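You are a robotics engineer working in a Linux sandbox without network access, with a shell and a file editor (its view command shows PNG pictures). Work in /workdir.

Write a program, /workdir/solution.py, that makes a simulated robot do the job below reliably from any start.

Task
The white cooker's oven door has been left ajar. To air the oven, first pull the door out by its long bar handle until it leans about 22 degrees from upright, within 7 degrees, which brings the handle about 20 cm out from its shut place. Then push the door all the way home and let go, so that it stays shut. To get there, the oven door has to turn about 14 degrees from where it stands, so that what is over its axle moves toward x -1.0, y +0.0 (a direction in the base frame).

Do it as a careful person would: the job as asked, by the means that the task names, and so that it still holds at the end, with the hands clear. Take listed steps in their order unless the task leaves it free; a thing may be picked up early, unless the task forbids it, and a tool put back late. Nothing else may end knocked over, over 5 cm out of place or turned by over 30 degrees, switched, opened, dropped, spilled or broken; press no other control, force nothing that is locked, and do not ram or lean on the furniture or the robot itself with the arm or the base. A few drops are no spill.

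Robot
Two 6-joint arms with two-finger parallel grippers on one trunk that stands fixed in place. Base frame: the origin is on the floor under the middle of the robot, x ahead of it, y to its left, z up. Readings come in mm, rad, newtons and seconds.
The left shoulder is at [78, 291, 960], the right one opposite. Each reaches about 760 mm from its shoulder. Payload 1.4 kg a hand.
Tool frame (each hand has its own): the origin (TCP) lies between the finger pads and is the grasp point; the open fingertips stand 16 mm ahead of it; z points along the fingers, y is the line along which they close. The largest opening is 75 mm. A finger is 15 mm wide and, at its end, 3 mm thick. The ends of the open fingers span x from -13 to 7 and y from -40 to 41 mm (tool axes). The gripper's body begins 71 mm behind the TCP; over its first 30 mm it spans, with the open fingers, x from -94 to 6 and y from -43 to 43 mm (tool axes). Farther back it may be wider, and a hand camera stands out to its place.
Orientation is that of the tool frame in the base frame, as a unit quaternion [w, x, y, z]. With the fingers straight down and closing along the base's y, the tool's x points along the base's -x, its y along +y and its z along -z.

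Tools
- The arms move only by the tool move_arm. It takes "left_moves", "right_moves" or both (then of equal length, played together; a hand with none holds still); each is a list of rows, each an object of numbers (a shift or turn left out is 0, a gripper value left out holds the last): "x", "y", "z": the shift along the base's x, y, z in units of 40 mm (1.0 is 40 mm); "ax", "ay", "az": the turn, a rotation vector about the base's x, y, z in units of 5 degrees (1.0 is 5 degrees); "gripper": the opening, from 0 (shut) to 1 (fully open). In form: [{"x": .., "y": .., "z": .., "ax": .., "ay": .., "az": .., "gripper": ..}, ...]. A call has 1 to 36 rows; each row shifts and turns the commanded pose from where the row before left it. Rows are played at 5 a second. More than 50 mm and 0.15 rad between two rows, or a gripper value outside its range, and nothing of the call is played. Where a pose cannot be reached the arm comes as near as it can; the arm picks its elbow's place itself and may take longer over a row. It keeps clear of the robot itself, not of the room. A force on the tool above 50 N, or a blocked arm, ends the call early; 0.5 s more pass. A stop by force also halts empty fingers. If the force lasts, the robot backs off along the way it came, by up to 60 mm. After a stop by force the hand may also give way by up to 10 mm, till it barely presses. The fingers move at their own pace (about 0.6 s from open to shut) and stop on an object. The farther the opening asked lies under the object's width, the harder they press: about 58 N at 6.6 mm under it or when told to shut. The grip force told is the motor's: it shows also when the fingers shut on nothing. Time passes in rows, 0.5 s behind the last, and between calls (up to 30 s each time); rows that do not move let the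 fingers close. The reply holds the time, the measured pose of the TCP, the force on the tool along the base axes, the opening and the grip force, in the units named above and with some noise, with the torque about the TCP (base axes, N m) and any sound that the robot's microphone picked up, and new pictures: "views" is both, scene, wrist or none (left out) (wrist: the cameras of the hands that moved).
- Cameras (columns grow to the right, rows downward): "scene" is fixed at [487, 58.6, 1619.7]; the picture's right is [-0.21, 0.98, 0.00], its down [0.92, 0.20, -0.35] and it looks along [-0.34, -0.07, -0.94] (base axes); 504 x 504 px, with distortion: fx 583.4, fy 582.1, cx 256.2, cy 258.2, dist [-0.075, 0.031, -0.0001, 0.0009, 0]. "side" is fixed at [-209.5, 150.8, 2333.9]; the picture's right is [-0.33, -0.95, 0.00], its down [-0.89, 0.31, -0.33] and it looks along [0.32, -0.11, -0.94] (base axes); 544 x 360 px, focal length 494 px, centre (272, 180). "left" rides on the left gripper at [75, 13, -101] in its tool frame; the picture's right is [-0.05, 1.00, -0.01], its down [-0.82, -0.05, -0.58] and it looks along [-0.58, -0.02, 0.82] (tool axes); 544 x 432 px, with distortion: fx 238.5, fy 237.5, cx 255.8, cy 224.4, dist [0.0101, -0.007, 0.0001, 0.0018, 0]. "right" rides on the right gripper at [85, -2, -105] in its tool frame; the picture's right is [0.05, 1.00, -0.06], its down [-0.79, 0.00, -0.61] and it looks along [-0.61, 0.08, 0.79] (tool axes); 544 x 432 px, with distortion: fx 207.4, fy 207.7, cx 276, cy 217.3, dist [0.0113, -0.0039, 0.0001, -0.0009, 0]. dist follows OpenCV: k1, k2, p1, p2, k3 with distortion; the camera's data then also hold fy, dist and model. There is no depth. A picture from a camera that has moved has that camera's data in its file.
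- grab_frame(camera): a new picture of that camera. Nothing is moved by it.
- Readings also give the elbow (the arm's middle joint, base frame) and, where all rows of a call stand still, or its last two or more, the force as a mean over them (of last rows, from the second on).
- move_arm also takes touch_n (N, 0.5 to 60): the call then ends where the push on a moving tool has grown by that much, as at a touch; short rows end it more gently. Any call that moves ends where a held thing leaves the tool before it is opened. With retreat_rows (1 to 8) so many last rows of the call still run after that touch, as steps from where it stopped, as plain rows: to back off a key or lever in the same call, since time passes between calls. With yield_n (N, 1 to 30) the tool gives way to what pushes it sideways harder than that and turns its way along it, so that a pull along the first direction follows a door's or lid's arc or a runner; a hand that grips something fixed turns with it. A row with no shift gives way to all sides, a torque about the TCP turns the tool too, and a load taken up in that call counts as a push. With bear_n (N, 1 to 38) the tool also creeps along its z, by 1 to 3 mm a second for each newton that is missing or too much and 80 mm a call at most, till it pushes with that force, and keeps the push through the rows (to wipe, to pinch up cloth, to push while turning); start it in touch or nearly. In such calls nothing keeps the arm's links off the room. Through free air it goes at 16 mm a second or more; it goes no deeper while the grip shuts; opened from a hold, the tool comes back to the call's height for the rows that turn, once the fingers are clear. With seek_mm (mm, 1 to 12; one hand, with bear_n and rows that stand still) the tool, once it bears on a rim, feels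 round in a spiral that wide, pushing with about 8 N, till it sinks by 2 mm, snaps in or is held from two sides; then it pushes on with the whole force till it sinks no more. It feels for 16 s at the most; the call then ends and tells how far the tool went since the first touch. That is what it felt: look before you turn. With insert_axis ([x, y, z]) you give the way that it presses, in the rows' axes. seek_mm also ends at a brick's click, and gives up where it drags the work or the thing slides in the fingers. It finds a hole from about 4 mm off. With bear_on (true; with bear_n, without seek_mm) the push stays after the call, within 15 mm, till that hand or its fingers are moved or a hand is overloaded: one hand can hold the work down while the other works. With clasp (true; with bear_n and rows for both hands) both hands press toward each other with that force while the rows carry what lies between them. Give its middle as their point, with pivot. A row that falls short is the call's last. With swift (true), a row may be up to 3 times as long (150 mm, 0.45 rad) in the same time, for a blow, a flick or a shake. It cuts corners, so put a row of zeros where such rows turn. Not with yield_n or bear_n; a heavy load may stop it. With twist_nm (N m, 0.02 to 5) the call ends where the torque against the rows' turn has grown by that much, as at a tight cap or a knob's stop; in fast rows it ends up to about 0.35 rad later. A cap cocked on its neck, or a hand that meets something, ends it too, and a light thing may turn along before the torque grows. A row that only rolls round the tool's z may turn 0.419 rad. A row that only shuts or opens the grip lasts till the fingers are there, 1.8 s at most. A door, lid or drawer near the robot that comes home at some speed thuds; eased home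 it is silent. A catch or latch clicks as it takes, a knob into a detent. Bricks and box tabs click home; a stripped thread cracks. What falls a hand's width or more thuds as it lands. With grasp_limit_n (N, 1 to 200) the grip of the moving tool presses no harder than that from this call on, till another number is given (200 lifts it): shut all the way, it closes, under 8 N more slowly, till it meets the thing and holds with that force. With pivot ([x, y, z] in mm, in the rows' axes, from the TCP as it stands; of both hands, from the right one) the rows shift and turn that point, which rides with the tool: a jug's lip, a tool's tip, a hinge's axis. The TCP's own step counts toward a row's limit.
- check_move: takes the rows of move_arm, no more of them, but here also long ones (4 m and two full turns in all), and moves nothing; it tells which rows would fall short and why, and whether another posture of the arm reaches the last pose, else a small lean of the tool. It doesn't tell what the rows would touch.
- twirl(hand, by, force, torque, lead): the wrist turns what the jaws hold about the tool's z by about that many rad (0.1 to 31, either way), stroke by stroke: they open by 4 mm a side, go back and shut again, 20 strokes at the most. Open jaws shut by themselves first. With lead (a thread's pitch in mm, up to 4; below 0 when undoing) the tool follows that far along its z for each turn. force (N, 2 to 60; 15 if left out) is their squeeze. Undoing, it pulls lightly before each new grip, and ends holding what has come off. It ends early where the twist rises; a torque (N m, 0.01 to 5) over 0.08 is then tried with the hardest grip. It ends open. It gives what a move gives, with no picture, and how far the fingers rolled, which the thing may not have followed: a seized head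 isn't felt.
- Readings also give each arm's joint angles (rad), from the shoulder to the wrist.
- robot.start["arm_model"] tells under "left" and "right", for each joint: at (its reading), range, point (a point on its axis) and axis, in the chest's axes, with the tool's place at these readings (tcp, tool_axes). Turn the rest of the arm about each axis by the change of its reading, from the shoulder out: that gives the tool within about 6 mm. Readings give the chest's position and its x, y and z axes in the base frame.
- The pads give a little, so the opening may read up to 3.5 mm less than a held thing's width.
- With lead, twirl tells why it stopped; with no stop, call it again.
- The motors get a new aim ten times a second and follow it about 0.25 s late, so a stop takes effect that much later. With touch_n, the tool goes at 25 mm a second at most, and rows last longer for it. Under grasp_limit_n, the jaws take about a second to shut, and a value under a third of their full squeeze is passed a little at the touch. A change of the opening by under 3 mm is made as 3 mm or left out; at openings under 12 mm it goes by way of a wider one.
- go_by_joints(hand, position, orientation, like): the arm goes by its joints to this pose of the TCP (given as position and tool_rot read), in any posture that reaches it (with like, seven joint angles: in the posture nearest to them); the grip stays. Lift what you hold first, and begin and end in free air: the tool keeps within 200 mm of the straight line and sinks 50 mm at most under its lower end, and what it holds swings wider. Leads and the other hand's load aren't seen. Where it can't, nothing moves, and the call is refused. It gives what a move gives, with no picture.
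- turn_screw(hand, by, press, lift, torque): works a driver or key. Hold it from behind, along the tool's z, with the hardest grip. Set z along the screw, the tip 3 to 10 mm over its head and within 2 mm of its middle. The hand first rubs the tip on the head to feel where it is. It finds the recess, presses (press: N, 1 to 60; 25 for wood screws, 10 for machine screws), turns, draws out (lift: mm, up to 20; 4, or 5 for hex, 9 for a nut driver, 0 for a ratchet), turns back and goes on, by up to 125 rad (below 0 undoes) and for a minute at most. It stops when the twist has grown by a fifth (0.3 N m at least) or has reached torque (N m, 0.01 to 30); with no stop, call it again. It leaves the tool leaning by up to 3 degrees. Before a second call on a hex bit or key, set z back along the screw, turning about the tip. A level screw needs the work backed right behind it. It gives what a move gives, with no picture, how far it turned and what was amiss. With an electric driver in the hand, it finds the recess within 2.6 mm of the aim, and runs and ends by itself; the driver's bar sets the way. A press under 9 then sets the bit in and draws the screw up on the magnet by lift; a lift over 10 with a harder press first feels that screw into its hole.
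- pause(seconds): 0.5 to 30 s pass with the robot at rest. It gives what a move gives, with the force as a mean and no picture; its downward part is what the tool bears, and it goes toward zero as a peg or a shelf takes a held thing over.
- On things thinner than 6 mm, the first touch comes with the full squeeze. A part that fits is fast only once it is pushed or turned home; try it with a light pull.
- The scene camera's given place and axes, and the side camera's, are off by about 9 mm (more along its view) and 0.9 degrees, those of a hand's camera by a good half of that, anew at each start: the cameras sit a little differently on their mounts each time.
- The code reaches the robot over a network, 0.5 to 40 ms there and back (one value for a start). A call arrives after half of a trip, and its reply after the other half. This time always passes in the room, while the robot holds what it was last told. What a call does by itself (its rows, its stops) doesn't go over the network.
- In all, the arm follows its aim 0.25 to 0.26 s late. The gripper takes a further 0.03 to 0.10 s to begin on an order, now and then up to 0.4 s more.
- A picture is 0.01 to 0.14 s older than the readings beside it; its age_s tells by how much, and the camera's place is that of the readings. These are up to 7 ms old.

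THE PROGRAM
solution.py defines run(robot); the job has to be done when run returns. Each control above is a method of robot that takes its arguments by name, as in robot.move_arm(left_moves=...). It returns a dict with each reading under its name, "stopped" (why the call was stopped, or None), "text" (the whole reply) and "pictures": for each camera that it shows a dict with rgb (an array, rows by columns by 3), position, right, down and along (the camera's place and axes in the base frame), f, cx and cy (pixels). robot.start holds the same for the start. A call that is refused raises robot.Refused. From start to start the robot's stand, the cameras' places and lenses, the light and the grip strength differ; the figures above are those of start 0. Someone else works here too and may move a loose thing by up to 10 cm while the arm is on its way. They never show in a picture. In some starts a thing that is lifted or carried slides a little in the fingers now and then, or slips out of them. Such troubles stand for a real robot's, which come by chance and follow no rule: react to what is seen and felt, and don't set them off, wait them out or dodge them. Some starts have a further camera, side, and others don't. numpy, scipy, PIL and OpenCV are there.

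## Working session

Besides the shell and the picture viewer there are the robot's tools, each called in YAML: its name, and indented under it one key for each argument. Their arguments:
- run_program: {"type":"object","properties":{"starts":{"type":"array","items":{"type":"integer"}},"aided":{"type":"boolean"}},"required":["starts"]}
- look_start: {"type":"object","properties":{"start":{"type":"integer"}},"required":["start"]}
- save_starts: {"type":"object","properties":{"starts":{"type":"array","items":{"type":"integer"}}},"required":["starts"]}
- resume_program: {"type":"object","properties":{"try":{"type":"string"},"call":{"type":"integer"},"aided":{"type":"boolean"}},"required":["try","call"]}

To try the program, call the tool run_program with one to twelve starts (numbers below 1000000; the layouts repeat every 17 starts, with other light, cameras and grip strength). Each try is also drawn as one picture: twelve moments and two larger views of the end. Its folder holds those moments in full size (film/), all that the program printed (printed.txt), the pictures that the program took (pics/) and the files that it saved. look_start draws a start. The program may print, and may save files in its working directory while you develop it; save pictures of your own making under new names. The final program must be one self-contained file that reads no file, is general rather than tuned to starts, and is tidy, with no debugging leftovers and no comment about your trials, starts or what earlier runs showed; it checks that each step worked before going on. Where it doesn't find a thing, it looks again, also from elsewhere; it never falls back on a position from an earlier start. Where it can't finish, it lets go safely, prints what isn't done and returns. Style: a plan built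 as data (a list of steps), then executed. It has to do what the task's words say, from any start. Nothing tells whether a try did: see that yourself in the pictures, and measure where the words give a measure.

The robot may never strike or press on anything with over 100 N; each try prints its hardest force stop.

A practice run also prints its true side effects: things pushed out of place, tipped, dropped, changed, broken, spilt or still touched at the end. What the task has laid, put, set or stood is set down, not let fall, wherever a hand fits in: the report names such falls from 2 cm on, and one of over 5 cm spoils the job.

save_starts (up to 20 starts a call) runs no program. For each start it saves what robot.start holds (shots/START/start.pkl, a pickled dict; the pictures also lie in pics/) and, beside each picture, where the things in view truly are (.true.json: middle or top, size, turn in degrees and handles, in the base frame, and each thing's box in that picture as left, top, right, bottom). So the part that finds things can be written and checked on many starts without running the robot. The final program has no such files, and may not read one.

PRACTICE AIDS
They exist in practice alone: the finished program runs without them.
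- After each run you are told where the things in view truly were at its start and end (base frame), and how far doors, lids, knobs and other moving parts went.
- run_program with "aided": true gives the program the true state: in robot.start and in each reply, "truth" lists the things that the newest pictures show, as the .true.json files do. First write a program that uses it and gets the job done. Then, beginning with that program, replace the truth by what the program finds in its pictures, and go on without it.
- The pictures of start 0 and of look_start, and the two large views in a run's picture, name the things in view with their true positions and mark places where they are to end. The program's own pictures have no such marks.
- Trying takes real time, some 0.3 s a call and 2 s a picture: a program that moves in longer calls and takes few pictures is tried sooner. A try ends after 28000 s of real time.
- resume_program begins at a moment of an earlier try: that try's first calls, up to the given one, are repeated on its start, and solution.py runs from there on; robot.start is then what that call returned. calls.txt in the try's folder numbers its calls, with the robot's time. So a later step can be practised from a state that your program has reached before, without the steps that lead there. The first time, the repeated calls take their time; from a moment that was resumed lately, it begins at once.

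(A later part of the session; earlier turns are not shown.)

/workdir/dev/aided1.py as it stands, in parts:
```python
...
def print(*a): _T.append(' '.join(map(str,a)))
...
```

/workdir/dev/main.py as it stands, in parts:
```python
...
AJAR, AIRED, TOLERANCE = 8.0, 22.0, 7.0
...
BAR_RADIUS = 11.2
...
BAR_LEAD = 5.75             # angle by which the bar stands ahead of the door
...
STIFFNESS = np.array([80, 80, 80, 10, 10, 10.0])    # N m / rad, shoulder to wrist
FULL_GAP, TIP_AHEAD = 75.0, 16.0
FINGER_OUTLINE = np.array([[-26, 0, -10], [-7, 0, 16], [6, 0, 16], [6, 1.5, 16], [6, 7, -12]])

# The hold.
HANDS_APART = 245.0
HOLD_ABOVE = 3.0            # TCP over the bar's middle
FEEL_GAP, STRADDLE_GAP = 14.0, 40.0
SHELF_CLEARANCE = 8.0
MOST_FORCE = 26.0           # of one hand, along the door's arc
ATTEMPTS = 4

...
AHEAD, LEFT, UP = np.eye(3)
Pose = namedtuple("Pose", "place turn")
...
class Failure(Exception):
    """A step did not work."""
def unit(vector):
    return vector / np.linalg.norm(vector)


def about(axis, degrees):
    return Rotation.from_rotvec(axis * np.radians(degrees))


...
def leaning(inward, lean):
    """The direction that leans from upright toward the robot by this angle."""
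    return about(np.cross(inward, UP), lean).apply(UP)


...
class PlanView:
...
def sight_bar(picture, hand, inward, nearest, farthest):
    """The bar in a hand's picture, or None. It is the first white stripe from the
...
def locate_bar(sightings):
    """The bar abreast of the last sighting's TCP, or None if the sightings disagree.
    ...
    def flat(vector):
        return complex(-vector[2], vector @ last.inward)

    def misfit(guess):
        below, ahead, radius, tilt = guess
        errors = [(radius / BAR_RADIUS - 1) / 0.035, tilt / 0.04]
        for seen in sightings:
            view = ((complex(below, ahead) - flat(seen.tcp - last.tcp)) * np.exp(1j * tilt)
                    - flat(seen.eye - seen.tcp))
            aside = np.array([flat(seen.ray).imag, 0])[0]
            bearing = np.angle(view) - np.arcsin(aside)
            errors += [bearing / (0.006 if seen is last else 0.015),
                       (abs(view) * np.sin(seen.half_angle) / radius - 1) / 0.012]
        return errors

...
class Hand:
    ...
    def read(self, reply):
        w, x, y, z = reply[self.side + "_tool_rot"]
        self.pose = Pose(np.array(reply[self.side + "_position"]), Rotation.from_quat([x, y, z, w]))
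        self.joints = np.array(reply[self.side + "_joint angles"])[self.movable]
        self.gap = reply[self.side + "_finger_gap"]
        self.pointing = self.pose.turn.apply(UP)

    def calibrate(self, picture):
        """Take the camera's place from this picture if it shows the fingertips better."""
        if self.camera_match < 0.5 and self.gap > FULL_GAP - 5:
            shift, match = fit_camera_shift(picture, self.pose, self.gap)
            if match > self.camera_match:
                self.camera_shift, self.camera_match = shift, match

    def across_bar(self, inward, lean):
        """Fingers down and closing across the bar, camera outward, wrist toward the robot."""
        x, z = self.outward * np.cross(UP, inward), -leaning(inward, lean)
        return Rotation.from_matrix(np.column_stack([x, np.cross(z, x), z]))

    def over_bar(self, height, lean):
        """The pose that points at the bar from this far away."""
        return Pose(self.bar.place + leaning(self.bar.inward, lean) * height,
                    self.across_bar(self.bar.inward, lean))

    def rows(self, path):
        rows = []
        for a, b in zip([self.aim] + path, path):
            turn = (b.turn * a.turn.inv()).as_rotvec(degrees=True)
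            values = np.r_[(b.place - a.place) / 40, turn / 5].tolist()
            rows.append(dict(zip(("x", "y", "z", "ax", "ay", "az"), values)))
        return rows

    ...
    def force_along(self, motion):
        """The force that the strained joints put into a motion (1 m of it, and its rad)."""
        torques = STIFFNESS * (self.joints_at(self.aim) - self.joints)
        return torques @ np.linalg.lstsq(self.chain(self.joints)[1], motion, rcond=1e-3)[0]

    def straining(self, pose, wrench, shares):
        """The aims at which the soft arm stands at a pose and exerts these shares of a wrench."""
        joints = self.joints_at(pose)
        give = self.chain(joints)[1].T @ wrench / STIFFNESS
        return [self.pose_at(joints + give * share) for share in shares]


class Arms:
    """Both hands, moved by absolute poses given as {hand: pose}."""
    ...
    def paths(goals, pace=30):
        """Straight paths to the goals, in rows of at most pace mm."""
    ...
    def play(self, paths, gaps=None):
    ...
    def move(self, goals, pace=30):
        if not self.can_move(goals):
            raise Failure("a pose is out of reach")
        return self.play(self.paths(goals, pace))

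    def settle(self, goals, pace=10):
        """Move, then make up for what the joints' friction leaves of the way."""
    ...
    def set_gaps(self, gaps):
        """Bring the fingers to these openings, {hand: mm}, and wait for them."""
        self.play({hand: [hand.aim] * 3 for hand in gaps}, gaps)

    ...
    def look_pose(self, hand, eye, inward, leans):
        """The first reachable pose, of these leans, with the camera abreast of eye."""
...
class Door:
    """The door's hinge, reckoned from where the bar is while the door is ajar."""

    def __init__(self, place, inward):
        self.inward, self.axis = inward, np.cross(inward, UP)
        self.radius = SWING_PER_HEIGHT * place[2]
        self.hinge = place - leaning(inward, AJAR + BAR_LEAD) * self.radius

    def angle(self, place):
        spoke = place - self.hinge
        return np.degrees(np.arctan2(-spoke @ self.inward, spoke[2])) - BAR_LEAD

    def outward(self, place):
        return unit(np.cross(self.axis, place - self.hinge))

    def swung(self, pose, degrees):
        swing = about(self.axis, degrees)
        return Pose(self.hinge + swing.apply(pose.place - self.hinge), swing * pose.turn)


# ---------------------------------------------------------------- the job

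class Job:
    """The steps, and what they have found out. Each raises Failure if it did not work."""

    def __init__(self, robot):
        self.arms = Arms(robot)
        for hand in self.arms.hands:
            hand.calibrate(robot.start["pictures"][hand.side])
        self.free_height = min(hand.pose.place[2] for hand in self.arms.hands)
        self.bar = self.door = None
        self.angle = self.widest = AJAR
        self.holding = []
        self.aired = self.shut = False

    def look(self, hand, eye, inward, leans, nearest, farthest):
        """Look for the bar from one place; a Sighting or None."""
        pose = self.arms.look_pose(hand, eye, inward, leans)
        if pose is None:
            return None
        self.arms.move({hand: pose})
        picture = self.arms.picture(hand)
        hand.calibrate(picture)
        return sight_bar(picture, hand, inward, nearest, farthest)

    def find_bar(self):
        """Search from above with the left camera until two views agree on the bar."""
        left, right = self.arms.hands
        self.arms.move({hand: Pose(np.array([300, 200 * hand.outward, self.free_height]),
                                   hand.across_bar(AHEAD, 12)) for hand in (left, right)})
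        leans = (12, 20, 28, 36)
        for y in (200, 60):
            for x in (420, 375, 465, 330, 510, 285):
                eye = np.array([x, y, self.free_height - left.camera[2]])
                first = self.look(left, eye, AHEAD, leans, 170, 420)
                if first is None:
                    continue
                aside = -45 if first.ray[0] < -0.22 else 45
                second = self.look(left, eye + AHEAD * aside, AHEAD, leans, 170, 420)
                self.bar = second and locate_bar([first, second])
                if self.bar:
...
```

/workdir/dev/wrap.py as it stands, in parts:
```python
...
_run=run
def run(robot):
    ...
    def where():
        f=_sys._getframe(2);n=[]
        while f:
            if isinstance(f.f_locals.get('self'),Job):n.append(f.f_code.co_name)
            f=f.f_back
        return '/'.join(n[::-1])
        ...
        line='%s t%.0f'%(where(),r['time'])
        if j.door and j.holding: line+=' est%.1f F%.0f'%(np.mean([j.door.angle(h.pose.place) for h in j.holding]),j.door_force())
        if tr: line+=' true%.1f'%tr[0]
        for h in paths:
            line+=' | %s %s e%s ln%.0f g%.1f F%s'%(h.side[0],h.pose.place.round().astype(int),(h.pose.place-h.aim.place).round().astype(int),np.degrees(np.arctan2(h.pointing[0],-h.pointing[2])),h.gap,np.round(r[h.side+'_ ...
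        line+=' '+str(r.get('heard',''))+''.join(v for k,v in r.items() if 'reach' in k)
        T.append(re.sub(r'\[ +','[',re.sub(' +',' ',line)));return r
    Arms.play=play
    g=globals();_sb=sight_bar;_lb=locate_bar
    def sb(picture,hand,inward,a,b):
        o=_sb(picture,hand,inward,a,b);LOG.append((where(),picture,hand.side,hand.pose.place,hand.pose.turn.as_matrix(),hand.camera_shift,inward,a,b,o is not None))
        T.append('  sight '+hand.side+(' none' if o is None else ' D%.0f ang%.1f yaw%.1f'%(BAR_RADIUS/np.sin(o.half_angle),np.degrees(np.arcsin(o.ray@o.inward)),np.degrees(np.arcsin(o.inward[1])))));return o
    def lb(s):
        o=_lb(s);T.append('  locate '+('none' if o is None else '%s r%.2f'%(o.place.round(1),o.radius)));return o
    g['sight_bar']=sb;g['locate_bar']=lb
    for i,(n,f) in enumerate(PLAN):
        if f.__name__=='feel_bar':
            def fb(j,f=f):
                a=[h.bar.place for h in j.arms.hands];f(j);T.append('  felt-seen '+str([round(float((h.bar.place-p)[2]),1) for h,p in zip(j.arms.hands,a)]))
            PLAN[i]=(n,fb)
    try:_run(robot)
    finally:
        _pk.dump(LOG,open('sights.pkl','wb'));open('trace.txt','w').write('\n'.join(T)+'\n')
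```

```bash
cd /workdir && cp dev/main.py dev/main_v1.py && python3 - <<'E'
s=open('dev/main.py').read()
def rep(a,b):
    global s
    assert s.count(a)==1,(s.count(a),a)
    s=s.replace(a,b)
rep('''HANDS_APART = 245.0
HOLD_ABOVE = 3.0            # TCP over the bar's middle
FEEL_GAP, STRADDLE_GAP = 14.0, 40.0
SHELF_CLEARANCE = 8.0
MOST_FORCE = 26.0           # of one hand, along the door's arc
''','''HANDS_APART = 295.0         # straight ahead of the robot; off to one side less will do
HOLD_ABOVE = 3.0            # TCP over the bar's middle
FEEL_GAP, STRADDLE_GAP = 14.0, 40.0
PULL_LEAN, PUSH_LEAN = -5.0, 15.0   # of a hand, from the door: off the shelf, off the hob
SHELF_CLEARANCE = 8.0
MOST_FORCE = 22.0           # of one hand, along the door's arc
''')
rep('''FULL_GAP, TIP_AHEAD = 75.0, 16.0
''','''FULL_GAP, TIP_AHEAD = 75.0, 16.0
REST_AHEAD, REST_ASIDE = 300.0, 200.0
HIGH_LEANS = (12, 20, 28, 36)       # high up and far out, the wrist cannot point straight down
''')
rep('''            aside = np.array([flat(seen.ray).imag, 0])[0]
            bearing = np.angle(view) - np.arcsin(aside)
''','''            bearing = np.angle(view) - np.arcsin(seen.ray @ last.inward)
''')
i=s.index('# ---------------------------------------------------------------- the job')
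s=s[:i]+'''# ---------------------------------------------------------------- the job

class Job:
    """The steps, and what they have found out. Each raises Failure if it did not work."""

    def __init__(self, robot):
        self.arms = Arms(robot)
        for hand in self.arms.hands:
            hand.calibrate(robot.start["pictures"][hand.side])
        self.free_height = min(hand.pose.place[2] for hand in self.arms.hands)
        self.bar = self.door_seen = self.door = None
        self.angle = self.widest = AJAR
        self.home_angle = 0.0
        self.holding = []
        self.pulls = self.stalls = 0
        self.latched = self.shut = False

    @property
    def aired(self):
        return abs(self.widest - self.home_angle - AIRED) < TOLERANCE

    @property
    def to_pull(self):
        return self.widest - self.home_angle < AIRED - TOLERANCE + 1 and self.pulls < 2

    @property
    def lean(self):
        """The lean that the hands go by: the door's, but no less than clears the hob."""
        return max(self.angle, AJAR)

    def look(self, hand, eye, inward, leans, nearest, farthest):
        """Look for the bar from one place; a Sighting or None."""
        pose = self.arms.look_pose(hand, eye, inward, leans)
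        if pose is None:
            return None
        self.arms.move({hand: pose})
        picture = self.arms.picture(hand)
        hand.calibrate(picture)
        return sight_bar(picture, hand, inward, nearest, farthest)

    def find_bar(self):
        """Search from above with the left camera until two views agree on the bar."""
        self.withdraw()
        left = self.arms.left
        ahead = left.bar.place[0] + 20 if left.bar else REST_AHEAD + 120
        for y in (REST_ASIDE, REST_ASIDE - 80):
            for shift in (0, -45, 45, -90, -135):
                eye = np.array([ahead + shift, y, self.free_height - left.camera[2]])
                first = self.look(left, eye, AHEAD, HIGH_LEANS, 170, 420)
                if first is None:
                    continue
                onward = -45 if first.ray[0] < -0.22 else 45
                for step in (onward, -onward):
                    second = self.look(left, eye + AHEAD * step, AHEAD, HIGH_LEANS, 170, 420)
                    self.bar = second and locate_bar([first, second])
                    if self.bar:
                        self.door_seen = self.door_seen or Door(self.bar.place, self.bar.inward)
                        self.angle = self.door_seen.angle(self.bar.place)
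                        return
        raise Failure("the bar handle is not to be seen")

    def hover(self):
        """Bring each hand close over its own place on the bar. Where the bar is near the
        shelf, the places move toward its farther end, as far as it is seen to go."""
        run = np.cross(UP, self.bar.inward)
        ahead = self.bar.place - run * self.bar.place[1] / run[1]
        cramped = np.clip((360 - ahead[0]) / 35, 0, 1)
        best = cramped * np.clip(1800 * run[0], -180, 70)
        self.arms.set_gaps(dict.fromkeys(self.arms.hands, FEEL_GAP))
        for shift in dict.fromkeys((best, best * 2 / 3, best / 3, 0, 45, -45)):
            middle = self.bar.place[1] - HANDS_APART / 2 + shift
            apart = HANDS_APART - 0.28 * abs(middle)
            outer_first = self.arms.hands if middle > 0 else self.arms.hands[::-1]
            if all(self.come_over(hand, ahead + run * (middle + hand.outward * apart / 2))
                   for hand in outer_first):
                return
            self.withdraw()
        raise Failure("the hand cameras do not see the bar from close by")

    def come_over(self, hand, place):
        """Look at a place on the bar from high up, then from close by; whether it was seen."""
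        hand.bar = self.bar._replace(place=place)
        sightings = []
        if not self.close_in(hand, sightings, 245, (80, 45, 105), HIGH_LEANS):
            return False
        self.arms.move({hand: hand.over_bar(150, self.lean + BAR_LEAD)})
        return self.close_in(hand, sightings, 157, (30, 38), self.lean - AJAR + np.array([0, 4, 8]))

    def close_in(self, hand, sightings, height, offsets, leans):
        """Renew hand.bar by a view from this height over it and beyond it, in the door's axes."""
        place, inward, _ = hand.bar
        for offset in offsets:
            eye = place + leaning(inward, self.lean) * height + leaning(inward, self.lean - 90) * offset
            seen = self.look(hand, eye, inward, leans, 0.75 * height, 1.35 * height)
            bar = seen and locate_bar(sightings + [seen])
            if bar and np.linalg.norm(bar.place - place) < 45:
                sightings.append(seen)
                hand.bar = bar
                return True
        return False

    def feel_bar(self):
        """Lower the nearly shut fingertips until they sit on the bar, to learn its height."""
        lean = self.lean + BAR_LEAD
        seat = TIP_AHEAD + np.sqrt(BAR_RADIUS ** 2 - (FEEL_GAP / 2 - 1) ** 2)
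        feeling = list(self.arms.hands)
        self.arms.settle({hand: hand.over_bar(seat + 16, lean) for hand in feeling})
        for _ in range(11):
            before = {hand: hand.pose.place for hand in feeling}
            self.arms.move({hand: Pose(hand.aim.place + hand.pointing * 5, hand.aim.turn)
                            for hand in feeling}, 3)
            for hand in list(feeling):
                sunk = (hand.pose.place - before[hand]) @ hand.pointing
                behind = (hand.aim.place - hand.pose.place) @ hand.pointing
                if behind > 12 and sunk < 2.5:
                    deeper = (hand.pose.place - hand.bar.place) @ hand.pointing + seat
                    if abs(deeper) > 19:
                        raise Failure(f"the {hand.side} hand met something other than the bar")
                    hand.bar = hand.bar._replace(place=hand.bar.place + hand.pointing * deeper)
                    feeling.remove(hand)
            if not feeling:
                self.arms.move({hand: hand.over_bar(seat + 4, lean) for hand in self.arms.hands}, 10)
                return
        raise Failure("the fingertips did not meet the bar")

    def grip_bar(self):
        """Straddle the bar, leaning clear of the door's top edge, and take hold."""
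        hands = self.arms.hands
        self.arms.set_gaps(dict.fromkeys(hands, STRADDLE_GAP))
        self.arms.settle({hand: hand.over_bar(HOLD_ABOVE, self.lean + BAR_LEAD) for hand in hands})
        self.holding = list(hands)
        self.regrip(PULL_LEAN)
        left, right = (hand.pose.place for hand in hands)
        self.door = self.door or Door((left + right) / 2, unit(np.cross(left - right, UP)), self.angle)
        self.latched = False
        self.follow_door()

    def regrip(self, lean):
        """Loosen the fingers round the bar, take this lean from the door, and grip again."""
        self.arms.set_gaps({hand: 2 * hand.bar.radius + 6 for hand in self.holding})
        self.arms.settle({hand: hand.over_bar(HOLD_ABOVE, self.lean + lean) for hand in self.holding})
        self.arms.set_gaps(dict.fromkeys(self.holding, 0))
        if not all(hand.holds_bar() for hand in self.holding):
            raise Failure("the fingers did not close on the bar")

    def follow_door(self):
        """Read the door's angle off the hands, which must both still have the bar."""
        for hand in self.holding:
            if not hand.holds_bar():
                raise Failure(f"the bar slipped out of the {hand.side} hand")
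            hand.bar = hand.bar._replace(place=hand.pose.place + hand.pointing * HOLD_ABOVE)
        self.angle = np.mean([self.door.angle(hand.pose.place) for hand in self.holding])

    def room(self, hand):
        """Degrees that the door may open before this hand comes too near the robot."""
        steps = np.arange(36) * 0.15
        free = self.arms.reach({hand: [self.door.swung(hand.pose, step) for step in steps]})
        return steps[max(free - 1, 0)] - np.degrees(SHELF_CLEARANCE / self.door.radius)

    def door_force(self):
        """What the hands together pull the door out with; a push is below zero."""
        spin = self.door.axis * 1000 / self.door.radius
        return sum(hand.force_along(np.r_[self.door.outward(hand.pose.place), spin])
                   for hand in self.holding)

    def swing(self, degrees):
        """Lead the door on by an angle, with the force that it has taken so far, or more if
        it has stalled. What one hand has no room to strain for is left to the other."""
        way, before = np.sign(degrees), self.angle
        wanted = max(way * self.door_force(), 10 * self.stalls)
        shares, goals = np.linspace(0, 1, 24), {}
        for index, hand in enumerate(self.holding):
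            force = min(wanted / (len(self.holding) - index), MOST_FORCE)
            # In a pull the pads' hold on the round bar takes some torque off the wrist.
            torque = np.clip(0.08 * way * force, 0, 0.7)
            wrench = np.r_[self.door.outward(hand.pose.place) * way * force, self.door.axis * torque]
            aims = hand.straining(self.door.swung(hand.pose, degrees), wrench, shares)
            free = self.arms.reach({hand: aims})
            goals[hand] = aims[free - 1] if free else hand.aim
            wanted -= force * shares[max(free - 1, 0)]
        reply = self.arms.play(self.arms.paths(goals, 8))
        self.follow_door()
        self.stalls = self.stalls + 1 if (self.angle - before) / degrees < 0.25 else 0
        self.latched = way < 0 and "click" in str(reply.get("heard"))

    def relax(self):
        """Take the strain out of the arms, so that nothing springs when the fingers open."""
        self.stalls = 0
        for _ in range(2):
            self.arms.play(self.arms.paths({hand: hand.pose for hand in self.holding}, 15))

    def pull_open(self):
        """Pull the door out to the airing angle, or as near to it as there is room for."""
        if not self.to_pull:
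            return
        for _ in range(30):
            rooms = {hand: self.room(hand) for hand in self.holding}
            self.holding.sort(key=rooms.get)
            step = min(2.5, self.home_angle + AIRED + 0.4 - self.angle, *rooms.values())
            if step < 0.25 or self.stalls > 4:
                break
            self.swing(step)
        self.relax()
        self.follow_door()
        self.widest = max(self.widest, self.angle)
        self.pulls += 1
        if self.to_pull:
            raise Failure(f"the door came out to only {self.angle - self.home_angle:.0f} degrees")

    def push_back(self):
        """Bring the door back near ajar, and there lean the hands away from the hob."""
        for _ in range(30):
            if self.latched:
                return
            if self.angle < self.home_angle + AJAR + 4:
                self.relax()
                self.follow_door()
                self.regrip(PUSH_LEAN)
                return
            if self.stalls > 4:
                break
            self.swing(-2.0)
        raise Failure("the door does not go back")

    def push_home(self):
        """Ease the door on until its catch clicks or it stands against its frame."""
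        for _ in range(30):
            if self.latched or self.stalls > 4:
                break
            self.swing(-1.5)
        self.relax()
        self.follow_door()
        if not self.latched and self.angle > self.home_angle + 2:
            raise Failure("the door sticks short of its frame")
        self.home_angle = self.angle
        if self.to_pull:
            raise Failure("the way home shows that the door was not out far enough")

    def let_go(self):
        """Open the fingers round the bar."""
        self.holding = []
        self.arms.set_gaps(dict.fromkeys(self.arms.hands, STRADDLE_GAP))
        if min(hand.gap for hand in self.arms.hands) < STRADDLE_GAP - 10:
            raise Failure("the fingers did not open")

    def check_shut(self):
        """See that the bar has stayed where it was let go."""
        self.find_bar()
        self.shut = self.angle < self.home_angle + 2
        if not self.shut:
            raise Failure("the door came open again")

    def withdraw(self):
        """Draw low hands back along their fingers and up, then bring both to rest over the
        gap between the robot and the cooker."""
        inner_first = sorted(self.arms.hands, key=lambda hand: hand.outward * hand.pose.place[1])
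        low = [hand for hand in inner_first if hand.pose.place[2] < self.free_height - 25]
        if low:
            self.arms.play(self.arms.paths(
                {hand: Pose(hand.pose.place - hand.pointing * 50, hand.pose.turn) for hand in low}, 12))
        for hand in inner_first:
            x, y, _ = hand.aim.place
            places = [(min(x, REST_AHEAD), y)] * (hand in low) + [(REST_AHEAD, REST_ASIDE * hand.outward)]
            for place in places:
                self.arms.move({hand: Pose(np.r_[place, self.free_height],
                                           hand.across_bar(AHEAD, HIGH_LEANS[0]))})

    def get_clear(self):
        """After a failure: let go without a jolt and rise into free air."""
        if self.holding:
            self.relax()
            self.let_go()
        self.withdraw()


PLAN = [
    ("bring the hands to rest", Job.withdraw),
    ("find the bar handle", Job.find_bar),
    ("bring both hands over it", Job.hover),
    ("feel its height", Job.feel_bar),
    ("grip it", Job.grip_bar),
    ("pull the door out", Job.pull_open),
    ("push the door back", Job.push_back),
    ("push the door home", Job.push_home),
    ("let go", Job.let_go),
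    ("lift the hands off the bar", Job.withdraw),
    ("see that the door stays shut", Job.check_shut),
    ("take the hands away", Job.withdraw),
]
RECOVERY = [("get the hands clear", Job.get_clear)]


def run(robot):
    job = Job(robot)

    def execute(steps):
        for name, step in steps:
            try:
                step(job)
            except (Failure, robot.Refused) as trouble:
                print(f"Could not {name}: {trouble}.")
                return False
        return True

    for _ in range(ATTEMPTS):
        if execute(PLAN):
            break
        if not (execute(RECOVERY) or execute(RECOVERY)) or job.shut:
            break
    print(f"At its widest the door leaned {job.widest - job.home_angle:.1f} degrees.")
    undone = [what for what, done in (("airing the oven", job.aired), ("shutting the door", job.shut))
              if not done]
    print("Not done: " + ", ".join(undone) + "." if undone else "The oven is aired and its door is shut.")
'''
rep('''        self.withdraw()
        left = self.arms.left
''','''        left = self.arms.left
''')
rep('''    """The door's hinge, reckoned from where the bar is while the door is ajar."""

    def __init__(self, place, inward):''','''    """The door's hinge, reckoned from where the bar is while the door leans by an angle."""

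    def __init__(self, place, inward, angle):''')
rep('leaning(inward, AJAR + BAR_LEAD) * self.radius','leaning(inward, angle + BAR_LEAD) * self.radius')
rep('Door(self.bar.place, self.bar.inward)','Door(self.bar.place, self.bar.inward, AJAR)')
rep('''    def across_bar(self, inward, lean):''','''    def holds_bar(self):
        return -6 < self.gap - 2 * self.bar.radius < 4

    def across_bar(self, inward, lean):''')
open('dev/main.py','w').write(s)
w=open('dev/wrap.py').read()
w=w.replace("    g=globals()","""    _reach=Arms.reach
    def reach(s,paths):
        n=_reach(s,paths)
        if n<min(map(len,paths.values())):
            T.append('  short %s %s %d/%d %s'%(where(),[h.side for h in paths],n,min(map(len,paths.values())),re.findall(r'row \\d+: ([^;]*);',TXT[0])[:1]))
        return n
    Arms.reach=reach
    TXT=[''];_cm=robot.check_move
    class R:
        def __getattr__(s,k): return getattr(robot,k)
        def check_move(s,**k):
            r=_cm(**k);TXT[0]=r['text'];return r
    g=globals()""").replace("try:_run(robot)","try:_run(R())")
open('dev/wrap.py','w').write(w)
E
cat dev/main.py dev/wrap.py > solution.py; python3 -m pyflakes solution.py 2>/dev/null; python3 -c "import solution"
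```

```text
(no output)
```

run_program:
  starts: [6,8,9,5]
  aided: true

```text
start 6: the program ran to its end; ended at 87 s after 178 calls; force stops 0; side effects: none; picture: runs/009_start6/film.png
truly, at the start (base frame, mm): oven door middle [412.0, 5.0, 585.0], turned to 8.0 degrees (shut 0.0, open 88.0); dutch oven lid middle [611.0, -213.0, 1038.0], turned -96.0 degrees; dutch oven middle [611.0, -213.0, 960.0], turned -61.0 degrees; flask lid middle [644.0, 484.0, 937.0], turned -96.0 degrees
truly, at the end (base frame, mm): oven door middle [452.0, 1.0, 585.0], turned to -0.0 degrees (shut 0.0, open 88.0); dutch oven middle [611.0, -213.0, 960.0], turned -61.0 degrees; dutch oven lid middle [611.0, -213.0, 1038.0], turned -96.0 degrees; flask lid middle [644.0, 484.0, 937.0], turned -96.0 degrees
truly, parts that move: oven door turns from 0 (shut) to 88 (open) degrees: 8 at the start, -0 to 16.6 on the way, -0 at the end; narrow base cabinet door turns from 0 (shut) to 100 (open) degrees: 0 at the start, 0 to 0 on the way, 0 at the end; upper oven rack slides from 0 (shut) to 273 (open) mm: 0 at the start, 0 to 0 on the way, 0 at the end
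At its widest the door leaned 16.3 degrees.
The oven is aired and its door is shut.

start 8: the program ran to its end; ended at 92 s after 163 calls; force stops 0; side effects: none; picture: runs/009_start8/film.png
truly, at the start (base frame, mm): oven door middle [509.0, 15.0, 615.0], turned to 8.0 degrees (shut 0.0, open 88.0); dutch oven middle [741.0, -198.0, 1015.0], turned -56.0 degrees; dutch oven lid middle [741.0, -198.0, 1096.0], turned -91.0 degrees
truly, at the end (base frame, mm): oven door middle [552.0, 14.0, 616.0], turned to -0.0 degrees (shut 0.0, open 88.0); dutch oven middle [741.0, -198.0, 1015.0], turned -56.0 degrees; dutch oven lid middle [741.0, -198.0, 1096.0], turned -91.0 degrees
truly, parts that move: oven door turns from 0 (shut) to 88 (open) degrees: 8 at the start, -0 to 22.2 on the way, -0 at the end
At its widest the door leaned 22.0 degrees.
The oven is aired and its door is shut.

start 9: the program ran to its end; ended at 119 s after 242 calls; force stops 0; side effects: none; picture: runs/009_start9/film.png
truly, at the start (base frame, mm): oven door middle [452.0, 123.0, 569.0], turned to 8.0 degrees (shut 0.0, open 88.0); dutch oven middle [691.0, -54.0, 944.0], turned -50.0 degrees; dutch oven lid middle [691.0, -54.0, 1020.0], turned -85.0 degrees
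truly, at the end (base frame, mm): oven door middle [452.0, 123.0, 569.0], turned to 8.0 degrees (shut 0.0, open 88.0); dutch oven middle [691.0, -54.0, 944.0], turned -50.0 degrees; dutch oven lid middle [691.0, -54.0, 1020.0], turned -85.0 degrees
truly, parts that move: oven door turns from 0 (shut) to 88 (open) degrees: 8 at the start, 8 to 8 on the way, 8 at the end
Could not feel its height: the arm stopped: stopped in row 2 (left hand): the held thing left the tool; the commanded pose is now the measured one.
Could not feel its height: the arm stopped: stopped in row 3 (right hand): the held thing left the tool; the commanded pose is now the measured one.
Could not feel its height: the arm stopped: stopped in row 3 (left hand): the held thing left the tool; the commanded pose is now the measured one.
Could not feel its height: the arm stopped: stopped in row 2 (left hand): the held thing left the tool; the commanded pose is now the measured one.
At its widest the door leaned 8.0 degrees.
Not done: airing the oven, shutting the door.

start 5: the program ran to its end; ended at 88 s after 158 calls; force stops 0; side effects: none; picture: runs/009_start5/film.png
truly, at the start (base frame, mm): oven door middle [514.0, 100.0, 563.0], turned to 8.0 degrees (shut 0.0, open 88.0)
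truly, at the end (base frame, mm): oven door middle [554.0, 99.0, 563.0], turned to -0.0 degrees (shut 0.0, open 88.0); dutch oven middle [729.0, -103.0, 937.0], turned -57.0 degrees; dutch oven lid middle [729.0, -103.0, 1012.0], turned -92.0 degrees
truly, parts that move: oven door turns from 0 (shut) to 88 (open) degrees: 8 at the start, -0 to 21.9 on the way, -0 at the end; upper oven rack slides from 0 (shut) to 274 (open) mm: 0 at the start, 0 to 0 on the way, 0 at the end
At its widest the door leaned 22.3 degrees.
The oven is aired and its door is shut.
```

```bash
cd /workdir && grep -n -E "hover t|feel_bar|locate|short" runs/009_start9/trace.txt | head -40; echo; grep -E "feel_bar|grip_bar|pull_open|push_|short|felt|check_shut|locate" runs/009_start6/trace.txt
```

```text
8:  locate [339.8 194.3 795.5] r11.23
9:hover t11 true8.0 | l [392 200 949] e[0 0 -2] ln12 g14.0 F[2 0 0] | r [300 -200 951] e[0 0 0] ln12 g14.0 F[2 2 2] 
12:  locate [339.8 187.6 794.2] r11.20
16:  locate [340.5 189.1 791.7] r11.28
19:  locate [369.  -97.3 795.2] r11.20
23:  locate [368.6 -97.9 792.8] r11.29
24:feel_bar t20 true8.0 | l [331 188 831] e[1 0 -1] ln13 g14.0 F[3 0 0] | r [358 -99 831] e[-1 0 -2] ln13 g14.0 F[5 4 -1] 
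25:feel_bar t21 true8.0 | l [330 187 831] e[0 0 -2] ln13 g14.0 F[2 -1 0] | r [359 -99 832] e[-1 0 -3] ln13 g14.0 F[2 3 -1] 
26:feel_bar t22 true8.0 | l [332 187 830] e[1 -1 2] ln14 g14.0 F[-2 2 1] | r [359 -98 832] e[-1 1 2] ln13 g14.0 F[0 -2 3] 
27:feel_bar t23 true8.0 | l [334 186 827] e[2 -2 3] ln14 g14.0 F[0 -1 2] | r [362 -96 831] e[0 3 5] ln14 g14.0 F[0 -2 2] 
28:feel_bar t24 true8.0 | l [336 186 824] e[2 -2 6] ln14 g14.0 F[-2 0 3] | r [363 -96 827] e[0 3 6] ln14 g14.0 F[-1 -1 2] 
29:feel_bar t25 true8.0 | l [336 186 824] e[1 -2 10] ln14 g14.2 F[-3 -1 8] | r [364 -96 827] e[0 3 11] ln14 g14.2 F[-2 0 5] 
30:feel_bar t26 true8.0 | l [336 186 823] e[0 -2 14] ln14 g14.4 F[-5 1 13] | r [364 -96 826] e[-1 3 15] ln14 g14.4 F[-4 -3 9] 
42:  locate [341.9 192.3 794. ] r11.21
43:hover t38 true8.0 | l [418 201 951] e[-2 1 1] ln12 g14.0 F[-4 1 -2] | r [300 -200 952] e[0 0 0] ln12 g14.0 F[2 3 1] 
46:  locate [340.6 186.  795.3] r11.20
50:  locate [340.1 187.9 790.9] r11.34
53:  locate [ 369.5 -101.7  795.5] r11.20
57:  locate [ 369.4 -102.7  793.9] r11.26
58:feel_bar t48 true8.0 | l [330 187 830] e[0 0 -1] ln13 g14.0 F[4 -2 0] | r [358 -104 832] e[-1 -1 -2] ln13 g14.0 F[4 2 -1] 
59:feel_bar t48 true8.0 | l [330 187 830] e[0 1 -2] ln13 g14.0 F[3 -1 -1] | r [358 -104 832] e[-3 -1 -5] ln13 g14.0 F[0 -2 -2] 
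60:feel_bar t49 true8.0 | l [330 187 830] e[-1 1 -3] ln13 g14.0 F[1 1 -2] | r [358 -105 833] e[-4 -2 -6] ln13 g14.0 F[2 0 -3] 
61:feel_bar t50 true8.0 | l [330 187 830] e[-1 2 -4] ln13 g14.0 F[1 0 -1] | r [360 -103 835] e[-4 -1 -5] ln13 g14.0 F[0 -1 -2] 
62:feel_bar t51 true8.0 | l [331 187 830] e[-1 1 1] ln13 g14.0 F[-1 1 1] | r [361 -103 835] e[-4 -1 -1] ln13 g14.0 F[-1 -1 0] 
63:feel_bar t52 true8.0 | l [334 185 828] e[1 -1 4] ln14 g14.0 F[0 0 2] | r [363 -101 833] e[-3 0 2] ln13 g14.0 F[-1 -1 2] 
64:feel_bar t52 true8.0 | l [336 185 824] e[1 -1 5] ln14 g14.0 F[-2 0 3] | r [365 -100 829] e[-2 1 3] ln14 g14.0 F[-1 -1 2] 
65:feel_bar t53 true8.0 | l [336 185 824] e[0 -1 9] ln14 g14.2 F[-4 1 6] | r [365 -100 828] e[-3 1 7] ln14 g14.2 F[-4 -2 5] 
66:feel_bar t54 true8.0 | l [336 185 824] e[-1 -1 14] ln14 g14.4 F[-7 1 12] | r [365 -101 827] e[-5 0 11] ln13 g14.4 F[-5 -2 6] 
67:feel_bar t55 true8.0 | r [365 -101 827] e[-6 0 16] ln13 g14.4 F[-6 -3 9] 
79:  locate [342.1 192.5 794.3] r11.21
80:hover t68 true8.0 | l [418 201 952] e[-2 1 2] ln12 g14.0 F[-4 0 -1] | r [300 -200 952] e[0 0 1] ln12 g13.6 F[2 2 0] 
83:  locate [340.1 185.  795.1] r11.20
87:  locate [340.1 186.9 791.4] r11.32
90:  locate [369.4 -98.8 795.8] r11.20
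94:  locate [369.  -99.9 793.8] r11.28
95:feel_bar t77 true8.0 | l [330 186 830] e[0 0 -2] ln13 g14.0 F[4 -2 -1] | r [359 -101 832] e[0 0 -3] ln13 g13.6 F[6 4 -2] 
96:feel_bar t78 true8.0 | l [330 186 831] e[0 0 -3] ln13 g14.0 F[4 0 -2] | r [358 -102 832] e[-1 -1 -4] ln13 g13.6 F[1 0 -2] 
97:feel_bar t78 true8.0 | l [331 185 832] e[0 -1 -2] ln13 g14.0 F[3 -1 -1] | r [358 -102 832] e[-2 -2 -6] ln13 g13.6 F[0 -1 -2] 
98:feel_bar t79 true8.0 | l [330 186 832] e[0 -1 -2] ln13 g14.0 F[6 -3 -2] | r [360 -101 835] e[-2 -2 -5] ln13 g13.6 F[0 -2 -2] 
99:feel_bar t80 true8.0 | l [332 186 831] e[1 -1 2] ln14 g14.0 F[0 0 2] | r [361 -100 835] e[-2 -2 -1] ln13 g13.6 F[-1 -2 0] 

  locate [335.  208.1 811.5] r11.17
  locate [339.2 257.6 812.2] r11.20
  locate [335.8 258.  810.3] r11.29
  locate [309.   -1.1 811.5] r11.20
  locate [309.2  -1.  810.3] r11.24
feel_bar t21 true8.0 | l [327 259 850] e[1 0 0] ln13 g14.5 F[6 0 0] | r [302 0 846] e[2 0 -4] ln13 g14.1 F[6 8 -1] 
feel_bar t21 true8.0 | l [325 260 850] e[0 0 -1] ln13 g14.5 F[3 0 0] | r [298 0 849] e[1 0 -6] ln13 g14.1 F[1 2 -1] 
feel_bar t22 true8.0 | l [328 259 849] e[1 0 3] ln14 g14.5 F[0 2 2] | r [299 -1 847] e[1 -1 -3] ln13 g14.1 F[1 3 1] 
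feel_bar t23 true8.0 | l [329 259 844] e[1 0 2] ln14 g14.5 F[1 0 2] | r [300 0 845] e[0 0 0] ln13 g14.1 F[-1 -2 1] 
feel_bar t24 true8.0 | l [330 258 843] e[1 -1 6] ln14 g14.5 F[-3 1 7] | r [301 0 844] e[0 1 4] ln14 g14.1 F[0 1 2] 
feel_bar t25 true8.0 | l [330 258 842] e[0 0 11] ln14 g14.5 F[-4 1 11] | r [301 0 844] e[-1 1 8] ln14 g14.1 F[-1 1 5] 
feel_bar t26 true8.0 | l [330 259 842] e[-1 0 15] ln14 g14.7 F[-7 -1 17] | r [301 0 843] e[-2 1 13] ln14 g14.1 F[-2 -1 6] 
feel_bar t27 true8.0 | l [330 259 844] e[2 0 -2] ln14 g14.5 F[2 -2 -1] | r [300 -2 844] e[0 -2 -3] ln13 g14.1 F[-2 -2 -2] 
  felt-seen [6.3, 8.3]
grip_bar t28 true8.0 | l [327 260 843] e[-1 1 -3] ln13 g39.5 F[1 -2 -2] | r [300 -2 846] e[0 -1 -2] ln13 g40.1 F[-2 -2 1] 
grip_bar t29 true8.0 | l [335 257 822] e[1 -1 3] ln14 g39.5 F[0 -1 2] | r [308 3 826] e[2 4 4] ln14 g40.1 F[1 2 1] 
grip_bar t30 true8.0 | l [334 258 819] e[2 -1 3] ln14 g39.5 F[1 -2 2] | r [306 -2 819] e[1 2 2] ln14 g40.1 F[-1 -1 2] 
grip_bar t31 true8.0 | l [334 258 819] e[2 -1 3] ln14 g39.5 F[-1 -2 1] | r [305 -3 819] e[0 -1 -1] ln14 g40.1 F[-2 -2 0] 
grip_bar t32 true8.0 | l [334 259 819] e[2 -1 2] ln14 g39.5 F[0 -2 2] | r [306 -1 822] e[0 -1 0] ln14 g40.1 F[-1 0 0] 
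grip_bar/regrip t33 true8.0 | l [333 259 818] e[1 -1 1] ln14 g28.6 F[1 -1 2] | r [307 -1 822] e[0 -1 0] ln14 g28.1 F[-2 -2 -1] 
grip_bar/regrip t34 true8.0 | l [333 258 821] e[-1 0 1] ln3 g28.6 F[-3 1 0] | r [307 -1 823] e[0 0 2] ln3 g28.1 F[0 1 0] 
grip_bar/regrip t35 true8.0 | l [335 257 820] e[1 -1 1] ln4 g21.2 F[-4 0 0] | r [309 -1 823] e[2 0 1] ln4 g21.2 F[-1 0 2] 
pull_open/swing t36 est9.5 F28 true9.4 | l [322 257 818] e[10 -2 3] ln7 g21.2 F[6 0 3] | r [294 2 820] e[8 1 3] ln6 g21.2 F[6 -1 -1] 
pull_open/swing t40 est13.2 F13 true12.8 | l [288 261 807] e[79 -24 10] ln8 g21.2 F[4 -2 3] | r [261 4 811] e[47 10 11] ln8 g21.2 F[8 2 6] 
pull_open/swing t41 est15.4 F18 true15.3 | l [268 262 800] e[38 -12 10] ln11 g21.2 F[4 0 4] | r [241 7 803] e[23 4 7] ln11 g21.2 F[6 3 4] 
  short pull_open/swing ['left'] 10/24 ["the arm would meet the robot's body"]
pull_open/swing t42 est16.1 F13 true15.9 | l [262 263 798] e[32 -11 9] ln11 g21.2 F[4 1 4] | r [235 8 801] e[28 5 9] ln11 g21.2 F[7 3 5] row 2 (row 2: the arm would meet the robot's body; short by 4.0 mm and 0.0 rad)
  short pull_open/swing ['left'] 6/24 ["the arm would meet the robot's body"]
  short pull_open/swing ['right'] 0/24 ["the arm would meet the robot's body"]
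pull_open/swing t43 est16.7 F19 true16.6 | l [257 263 796] e[25 -6 10] ln17 g21.2 F[7 2 0] | r [229 8 799] e[22 5 7] ln12 g21.2 F[3 1 1] 
  short pull_open/swing ['left'] 0/24 ["the arm would meet the robot's body"]
  short pull_open/swing ['right'] 0/24 ["the arm would meet the robot's body"]
pull_open/swing t44 est16.7 F18 true16.6 | l [257 263 796] e[25 -6 10] ln17 g21.2 F[7 0 0] | r [229 8 799] e[22 5 7] ln12 g21.2 F[3 1 1] 
  short pull_open/swing ['left'] 0/24 ["the arm would meet the robot's body"]
  short pull_open/swing ['right'] 0/24 ["the arm would meet the robot's body"]
pull_open/swing t45 est16.7 F18 true16.6 | l [257 263 796] e[25 -6 10] ln17 g21.2 F[8 0 1] | r [229 8 799] e[22 5 7] ln12 g21.2 F[3 1 2] 
  short pull_open/swing ['left'] 0/24 ["the arm would meet the robot's body"]
  short pull_open/swing ['right'] 0/24 ["the arm would meet the robot's body"]
pull_open/swing t46 est16.7 F18 true16.6 | l [257 263 796] e[25 -6 10] ln17 g21.2 F[8 1 1] | r [229 8 799] e[22 5 7] ln12 g21.2 F[3 1 1] 
  short pull_open/swing ['left'] 0/24 ["the arm would meet the robot's body"]
  short pull_open/swing ['right'] 0/24 ["the arm would meet the robot's body"]
pull_open/swing t46 est16.7 F18 true16.6 | l [257 263 796] e[25 -6 10] ln17 g21.2 F[8 0 1] | r [229 8 798] e[22 5 7] ln12 g21.2 F[1 0 2] 
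pull_open/relax t47 est16.5 F3 true16.6 | l [259 264 797] e[2 1 1] ln17 g21.2 F[4 1 -1] | r [231 8 799] e[2 0 0] ln12 g21.2 F[0 -4 -1] 
pull_open/relax t48 est16.4 F-0 true16.6 | l [259 264 797] e[0 0 0] ln17 g21.2 F[-2 4 0] | r [232 8 799] e[1 0 0] ln12 g21.2 F[0 -2 1] 
push_back/swing t49 est15.7 F-25 true16.0 | l [265 265 799] e[-12 3 -5] ln14 g21.4 F[-7 -3 0] | r [240 6 801] e[-11 0 -5] ln10 g21.2 F[-8 -3 0] 
push_back/swing t53 est12.9 F-20 true13.5 | l [290 262 808] e[-84 25 -50] ln13 g21.2 F[-12 3 -1] | r [264 4 809] e[-54 -4 -25] ln9 g21.2 F[-10 -4 0] 
push_back/swing t54 est10.9 F-22 true11.4 | l [308 260 814] e[-73 19 -39] ln11 g21.2 F[-12 4 -1] | r [282 2 815] e[-50 -5 -20] ln7 g21.2 F[-12 -4 0] 
push_back/relax t55 est11.2 F-3 true11.4 | l [305 260 813] e[-3 -1 -1] ln11 g21.2 F[-2 1 0] | r [279 2 815] e[-3 0 0] ln7 g21.2 F[-3 -2 2] 
push_back/relax t56 est11.3 F1 true11.4 | l [305 260 813] e[0 0 0] ln11 g21.2 F[-4 1 0] | r [279 2 815] e[0 0 0] ln7 g21.2 F[-2 -3 2] 
push_back/regrip t57 est11.3 F2 true11.4 | l [304 260 812] e[-1 1 0] ln10 g28.3 F[-2 1 0] | r [279 2 815] e[0 0 0] ln7 g28.1 F[-2 -2 1] 
push_back/regrip t58 est11.3 F14 true11.4 | l [304 260 813] e[0 1 0] ln25 g28.3 F[3 -1 -1] | r [280 2 810] e[2 0 -5] ln25 g28.1 F[3 4 -1] 
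push_back/regrip t59 est11.4 F10 true11.4 | l [305 259 813] e[0 0 1] ln25 g28.3 F[1 1 2] | r [277 0 812] e[0 -3 -8] ln25 g28.1 F[1 1 -2] 
push_back/regrip t60 est11.4 F9 true11.4 | l [305 259 813] e[1 -1 2] ln26 g28.3 F[1 1 2] | r [277 2 815] e[-1 -3 -7] ln25 g28.1 F[0 -1 -2] 
push_back/regrip t61 est11.4 F8 true11.4 | l [305 259 813] e[1 -1 1] ln26 g21.2 F[1 0 2] | r [277 2 814] e[-1 -3 -8] ln25 g21.2 F[2 1 0] 
push_home/swing t62 est10.8 F-18 true10.9 | l [310 260 813] e[-9 2 -3] ln23 g21.2 F[-6 2 -2] | r [284 0 815] e[-7 -1 -4] ln24 g21.2 F[-6 -3 -1] 
push_home/swing t65 est9.1 F-16 true9.4 | l [326 258 819] e[-60 18 -43] ln22 g21.2 F[-10 3 -4] | r [299 -2 819] e[-38 -2 -22] ln23 g21.2 F[-10 -5 -2] 
push_home/swing t66 est7.6 F-16 true7.8 | l [339 256 822] e[-57 16 -39] ln21 g21.2 F[-9 4 -5] | r [312 -4 823] e[-37 -2 -20] ln21 g21.2 F[-10 -5 -2] 
push_home/swing t67 est6.0 F-16 true6.2 | l [354 256 825] e[-57 16 -37] ln19 g21.2 F[-11 3 -4] | r [327 -5 826] e[-37 -2 -20] ln20 g21.2 F[-8 2 1] 
push_home/swing t68 est4.3 F-12 true4.5 | l [370 254 828] e[-55 14 -36] ln18 g21.2 F[-8 2 -4] | r [343 -7 829] e[-37 -2 -19] ln18 g21.2 F[-7 0 -2] 
push_home/swing t69 est2.6 F-8 true2.6 | l [386 252 830] e[-43 11 -26] ln17 g21.2 F[-5 0 0] | r [359 -9 832] e[-29 -2 -15] ln17 g21.2 F[-6 -3 -2] 
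push_home/swing t70 est1.0 F-8 true1.0 | l [401 250 832] e[-30 7 -16] ln15 g21.2 F[-4 1 -4] | r [374 -10 833] e[-22 -1 -10] ln15 g21.2 F[-6 -1 -1] 
push_home/swing t71 est0.0 F-31 true-0.0 | l [410 249 832] e[-33 7 -15] ln14 g21.2 F[-13 3 -3] | r [384 -12 834] e[-26 -1 -9] ln14 g21.2 F[-12 -4 -2] click
push_home/relax t72 est0.2 F2 true-0.0 | l [409 248 832] e[-2 -1 0] ln13 g21.2 F[-4 2 0] | r [382 -11 834] e[-2 0 0] ln14 g21.2 F[-4 -2 4] 
push_home/relax t73 est0.2 F0 true-0.0 | l [409 248 832] e[0 0 0] ln13 g21.2 F[0 0 0] | r [382 -11 834] e[0 0 0] ln14 g21.2 F[-3 -3 2] 
check_shut/find_bar/look t83 true-0.0 | l [450 199 962] e[0 -1 2] ln12 g40.1 F[-9 2 -3] 
check_shut/find_bar/look t84 true-0.0 | l [495 199 964] e[-1 -1 4] ln12 g40.1 F[-8 2 -3] 
  locate [407.4 208.1 825.4] r11.14
```

```bash
cd /workdir && cat > /tmp/probe.py <<'E'

def run(robot):
    arms=Arms(robot);L,R=arms.hands
    fh=L.pose.place[2]
    arms.move({h:Pose(np.array([330,330*h.outward,fh]),h.across_bar(AHEAD,12)) for h in arms.hands})
    arms.set_gaps({L:21.5,R:21.5})
    xs=list(np.arange(250,162,-2.5))[:35]
    def lim(h,y,z,lean,yaw=-5.7,roll=0):
        inw=about(UP,yaw).apply(AHEAD)
        t=h.across_bar(inw,lean);t=t*about(LEFT,roll)
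        p=[Pose(np.array([x,y,z]),t) for x in [330]+xs]
        txt=robot.check_move(**{h.side+'_moves':h.rows(p)})['text']
        sh=[int(k)-1 for k in re.findall(r"fall short: rows? (\d+)",txt)]
        if not sh: return 'free'
        why=re.findall(r"row \d+: ([^;]*);",txt)[0]
        return '%.0f%s'%(([330]+xs)[min(sh)],'' if "robot's body" in why else '('+why[:22]+')')
    for h,ys in ((L,(0,100,160,200,230,260,290)),(R,(30,0,-80,-160,-260))):
        for y in ys:
            print(h.side,'y',y,'z795 lean 0/12/20 yaw-5.7',[lim(h,y,795,l) for l in (0,12,20)],'lean12 yaw 0,+5.7',lim(h,y,795,12,0),lim(h,y,795,12,5.7))
    for h,y in ((L,260),(R,0)):
        for lean in (-10,0,6,12,18):
            print(h.side,'lean',lean,[(z,lim(h,y,z,lean)) for z in (760,780,790,800,810,820,835)])
        print(h.side,'roll',[(r,lim(h,y,795,12,roll=r)) for r in (-30,-20,-10,0,10,20,30)])
E
cat dev/main.py /tmp/probe.py > solution.py
```

```text
(no output)
```

run_program:
  starts: [6]
  aided: true

```text
start 6: the program ran to its end; ended at 6 s after 147 calls; force stops 0; side effects: none; picture: runs/010_start6/film.png
truly, at the start (base frame, mm): oven door middle [412.0, 5.0, 585.0], turned to 8.0 degrees (shut 0.0, open 88.0); dutch oven lid middle [611.0, -213.0, 1038.0], turned -96.0 degrees; dutch oven middle [611.0, -213.0, 960.0], turned -61.0 degrees; flask lid middle [644.0, 484.0, 937.0], turned -96.0 degrees
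truly, at the end (base frame, mm): oven door middle [412.0, 5.0, 585.0], turned to 8.0 degrees (shut 0.0, open 88.0); dutch oven middle [611.0, -213.0, 960.0], turned -61.0 degrees; dutch oven lid middle [611.0, -213.0, 1038.0], turned -96.0 degrees; flask lid middle [644.0, 484.0, 937.0], turned -96.0 degrees; batter bowl middle [630.0, -553.0, 967.0], turned -156.0 degrees; cup lid middle [645.0, 587.0, 935.0], turned -96.0 degrees; end base cabinet drawer middle [629.0, -540.0, 770.0], slid to 0.0 (shut 0.0, open 399.0)
truly, parts that move: oven door turns from 0 (shut) to 88 (open) degrees: 8 at the start, 8 to 8 on the way, 8 at the end; end base cabinet drawer slides from 0 (shut) to 399 (open) mm: 0 at the start, 0 to 0 on the way, 0 at the end
left y 0 z795 lean 0/12/20 yaw-5.7 ['205', '225', '235'] lean12 yaw 0,+5.7 215 210
left y 100 z795 lean 0/12/20 yaw-5.7 ['205', '225', '235'] lean12 yaw 0,+5.7 218 210
left y 160 z795 lean 0/12/20 yaw-5.7 ['205', '225', '235'] lean12 yaw 0,+5.7 215 210
left y 200 z795 lean 0/12/20 yaw-5.7 ['205', '225', '235'] lean12 yaw 0,+5.7 215 210
left y 230 z795 lean 0/12/20 yaw-5.7 ['205', '225', '235'] lean12 yaw 0,+5.7 215 210
left y 260 z795 lean 0/12/20 yaw-5.7 ['205', '225', '235'] lean12 yaw 0,+5.7 215 210
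left y 290 z795 lean 0/12/20 yaw-5.7 ['205', '225', '235'] lean12 yaw 0,+5.7 215 210
right y 30 z795 lean 0/12/20 yaw-5.7 ['195', '210', '222'] lean12 yaw 0,+5.7 218 225
right y 0 z795 lean 0/12/20 yaw-5.7 ['195', '210', '222'] lean12 yaw 0,+5.7 218 225
right y -80 z795 lean 0/12/20 yaw-5.7 ['198', '210', '222'] lean12 yaw 0,+5.7 218 225
right y -160 z795 lean 0/12/20 yaw-5.7 ['195', '210', '220'] lean12 yaw 0,+5.7 218 225
right y -260 z795 lean 0/12/20 yaw-5.7 ['195', '210', '220'] lean12 yaw 0,+5.7 218 225
left lean -10 [(760, '198'), (780, '198'), (790, '195'), (800, '192'), (810, '190'), (820, '185'), (835, '180')]
left lean 0 [(760, '210'), (780, '210'), (790, '205'), (800, '205'), (810, '200'), (820, '192'), (835, '185')]
left lean 6 [(760, '218'), (780, '218'), (790, '218'), (800, '210'), (810, '208'), (820, '200'), (835, '190')]
left lean 12 [(760, '228'), (780, '228'), (790, '225'), (800, '218'), (810, '215'), (820, '208'), (835, '192')]
left lean 18 [(760, '235'), (780, '235'), (790, '235'), (800, '230'), (810, '220'), (820, '215'), (835, '200')]
left roll [(-30, '210'), (-20, '212'), (-10, '218'), (0, '225'), (10, '225'), (20, '222'), (30, '220')]
right lean -10 [(760, '188'), (780, '188'), (790, '188'), (800, '185'), (810, '182'), (820, '182'), (835, '178')]
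right lean 0 [(760, '198'), (780, '198'), (790, '195'), (800, '195'), (810, '192'), (820, '190'), (835, '182')]
right lean 6 [(760, '205'), (780, '205'), (790, '202'), (800, '202'), (810, '200'), (820, '195'), (835, '188')]
right lean 12 [(760, '212'), (780, '212'), (790, '212'), (800, '208'), (810, '208'), (820, '202'), (835, '190')]
right lean 18 [(760, '220'), (780, '220'), (790, '220'), (800, '218'), (810, '212'), (820, '210'), (835, '195')]
right roll [(-30, '215'), (-20, '212'), (-10, '212'), (0, '210'), (10, '210'), (20, '208'), (30, '205')]
```

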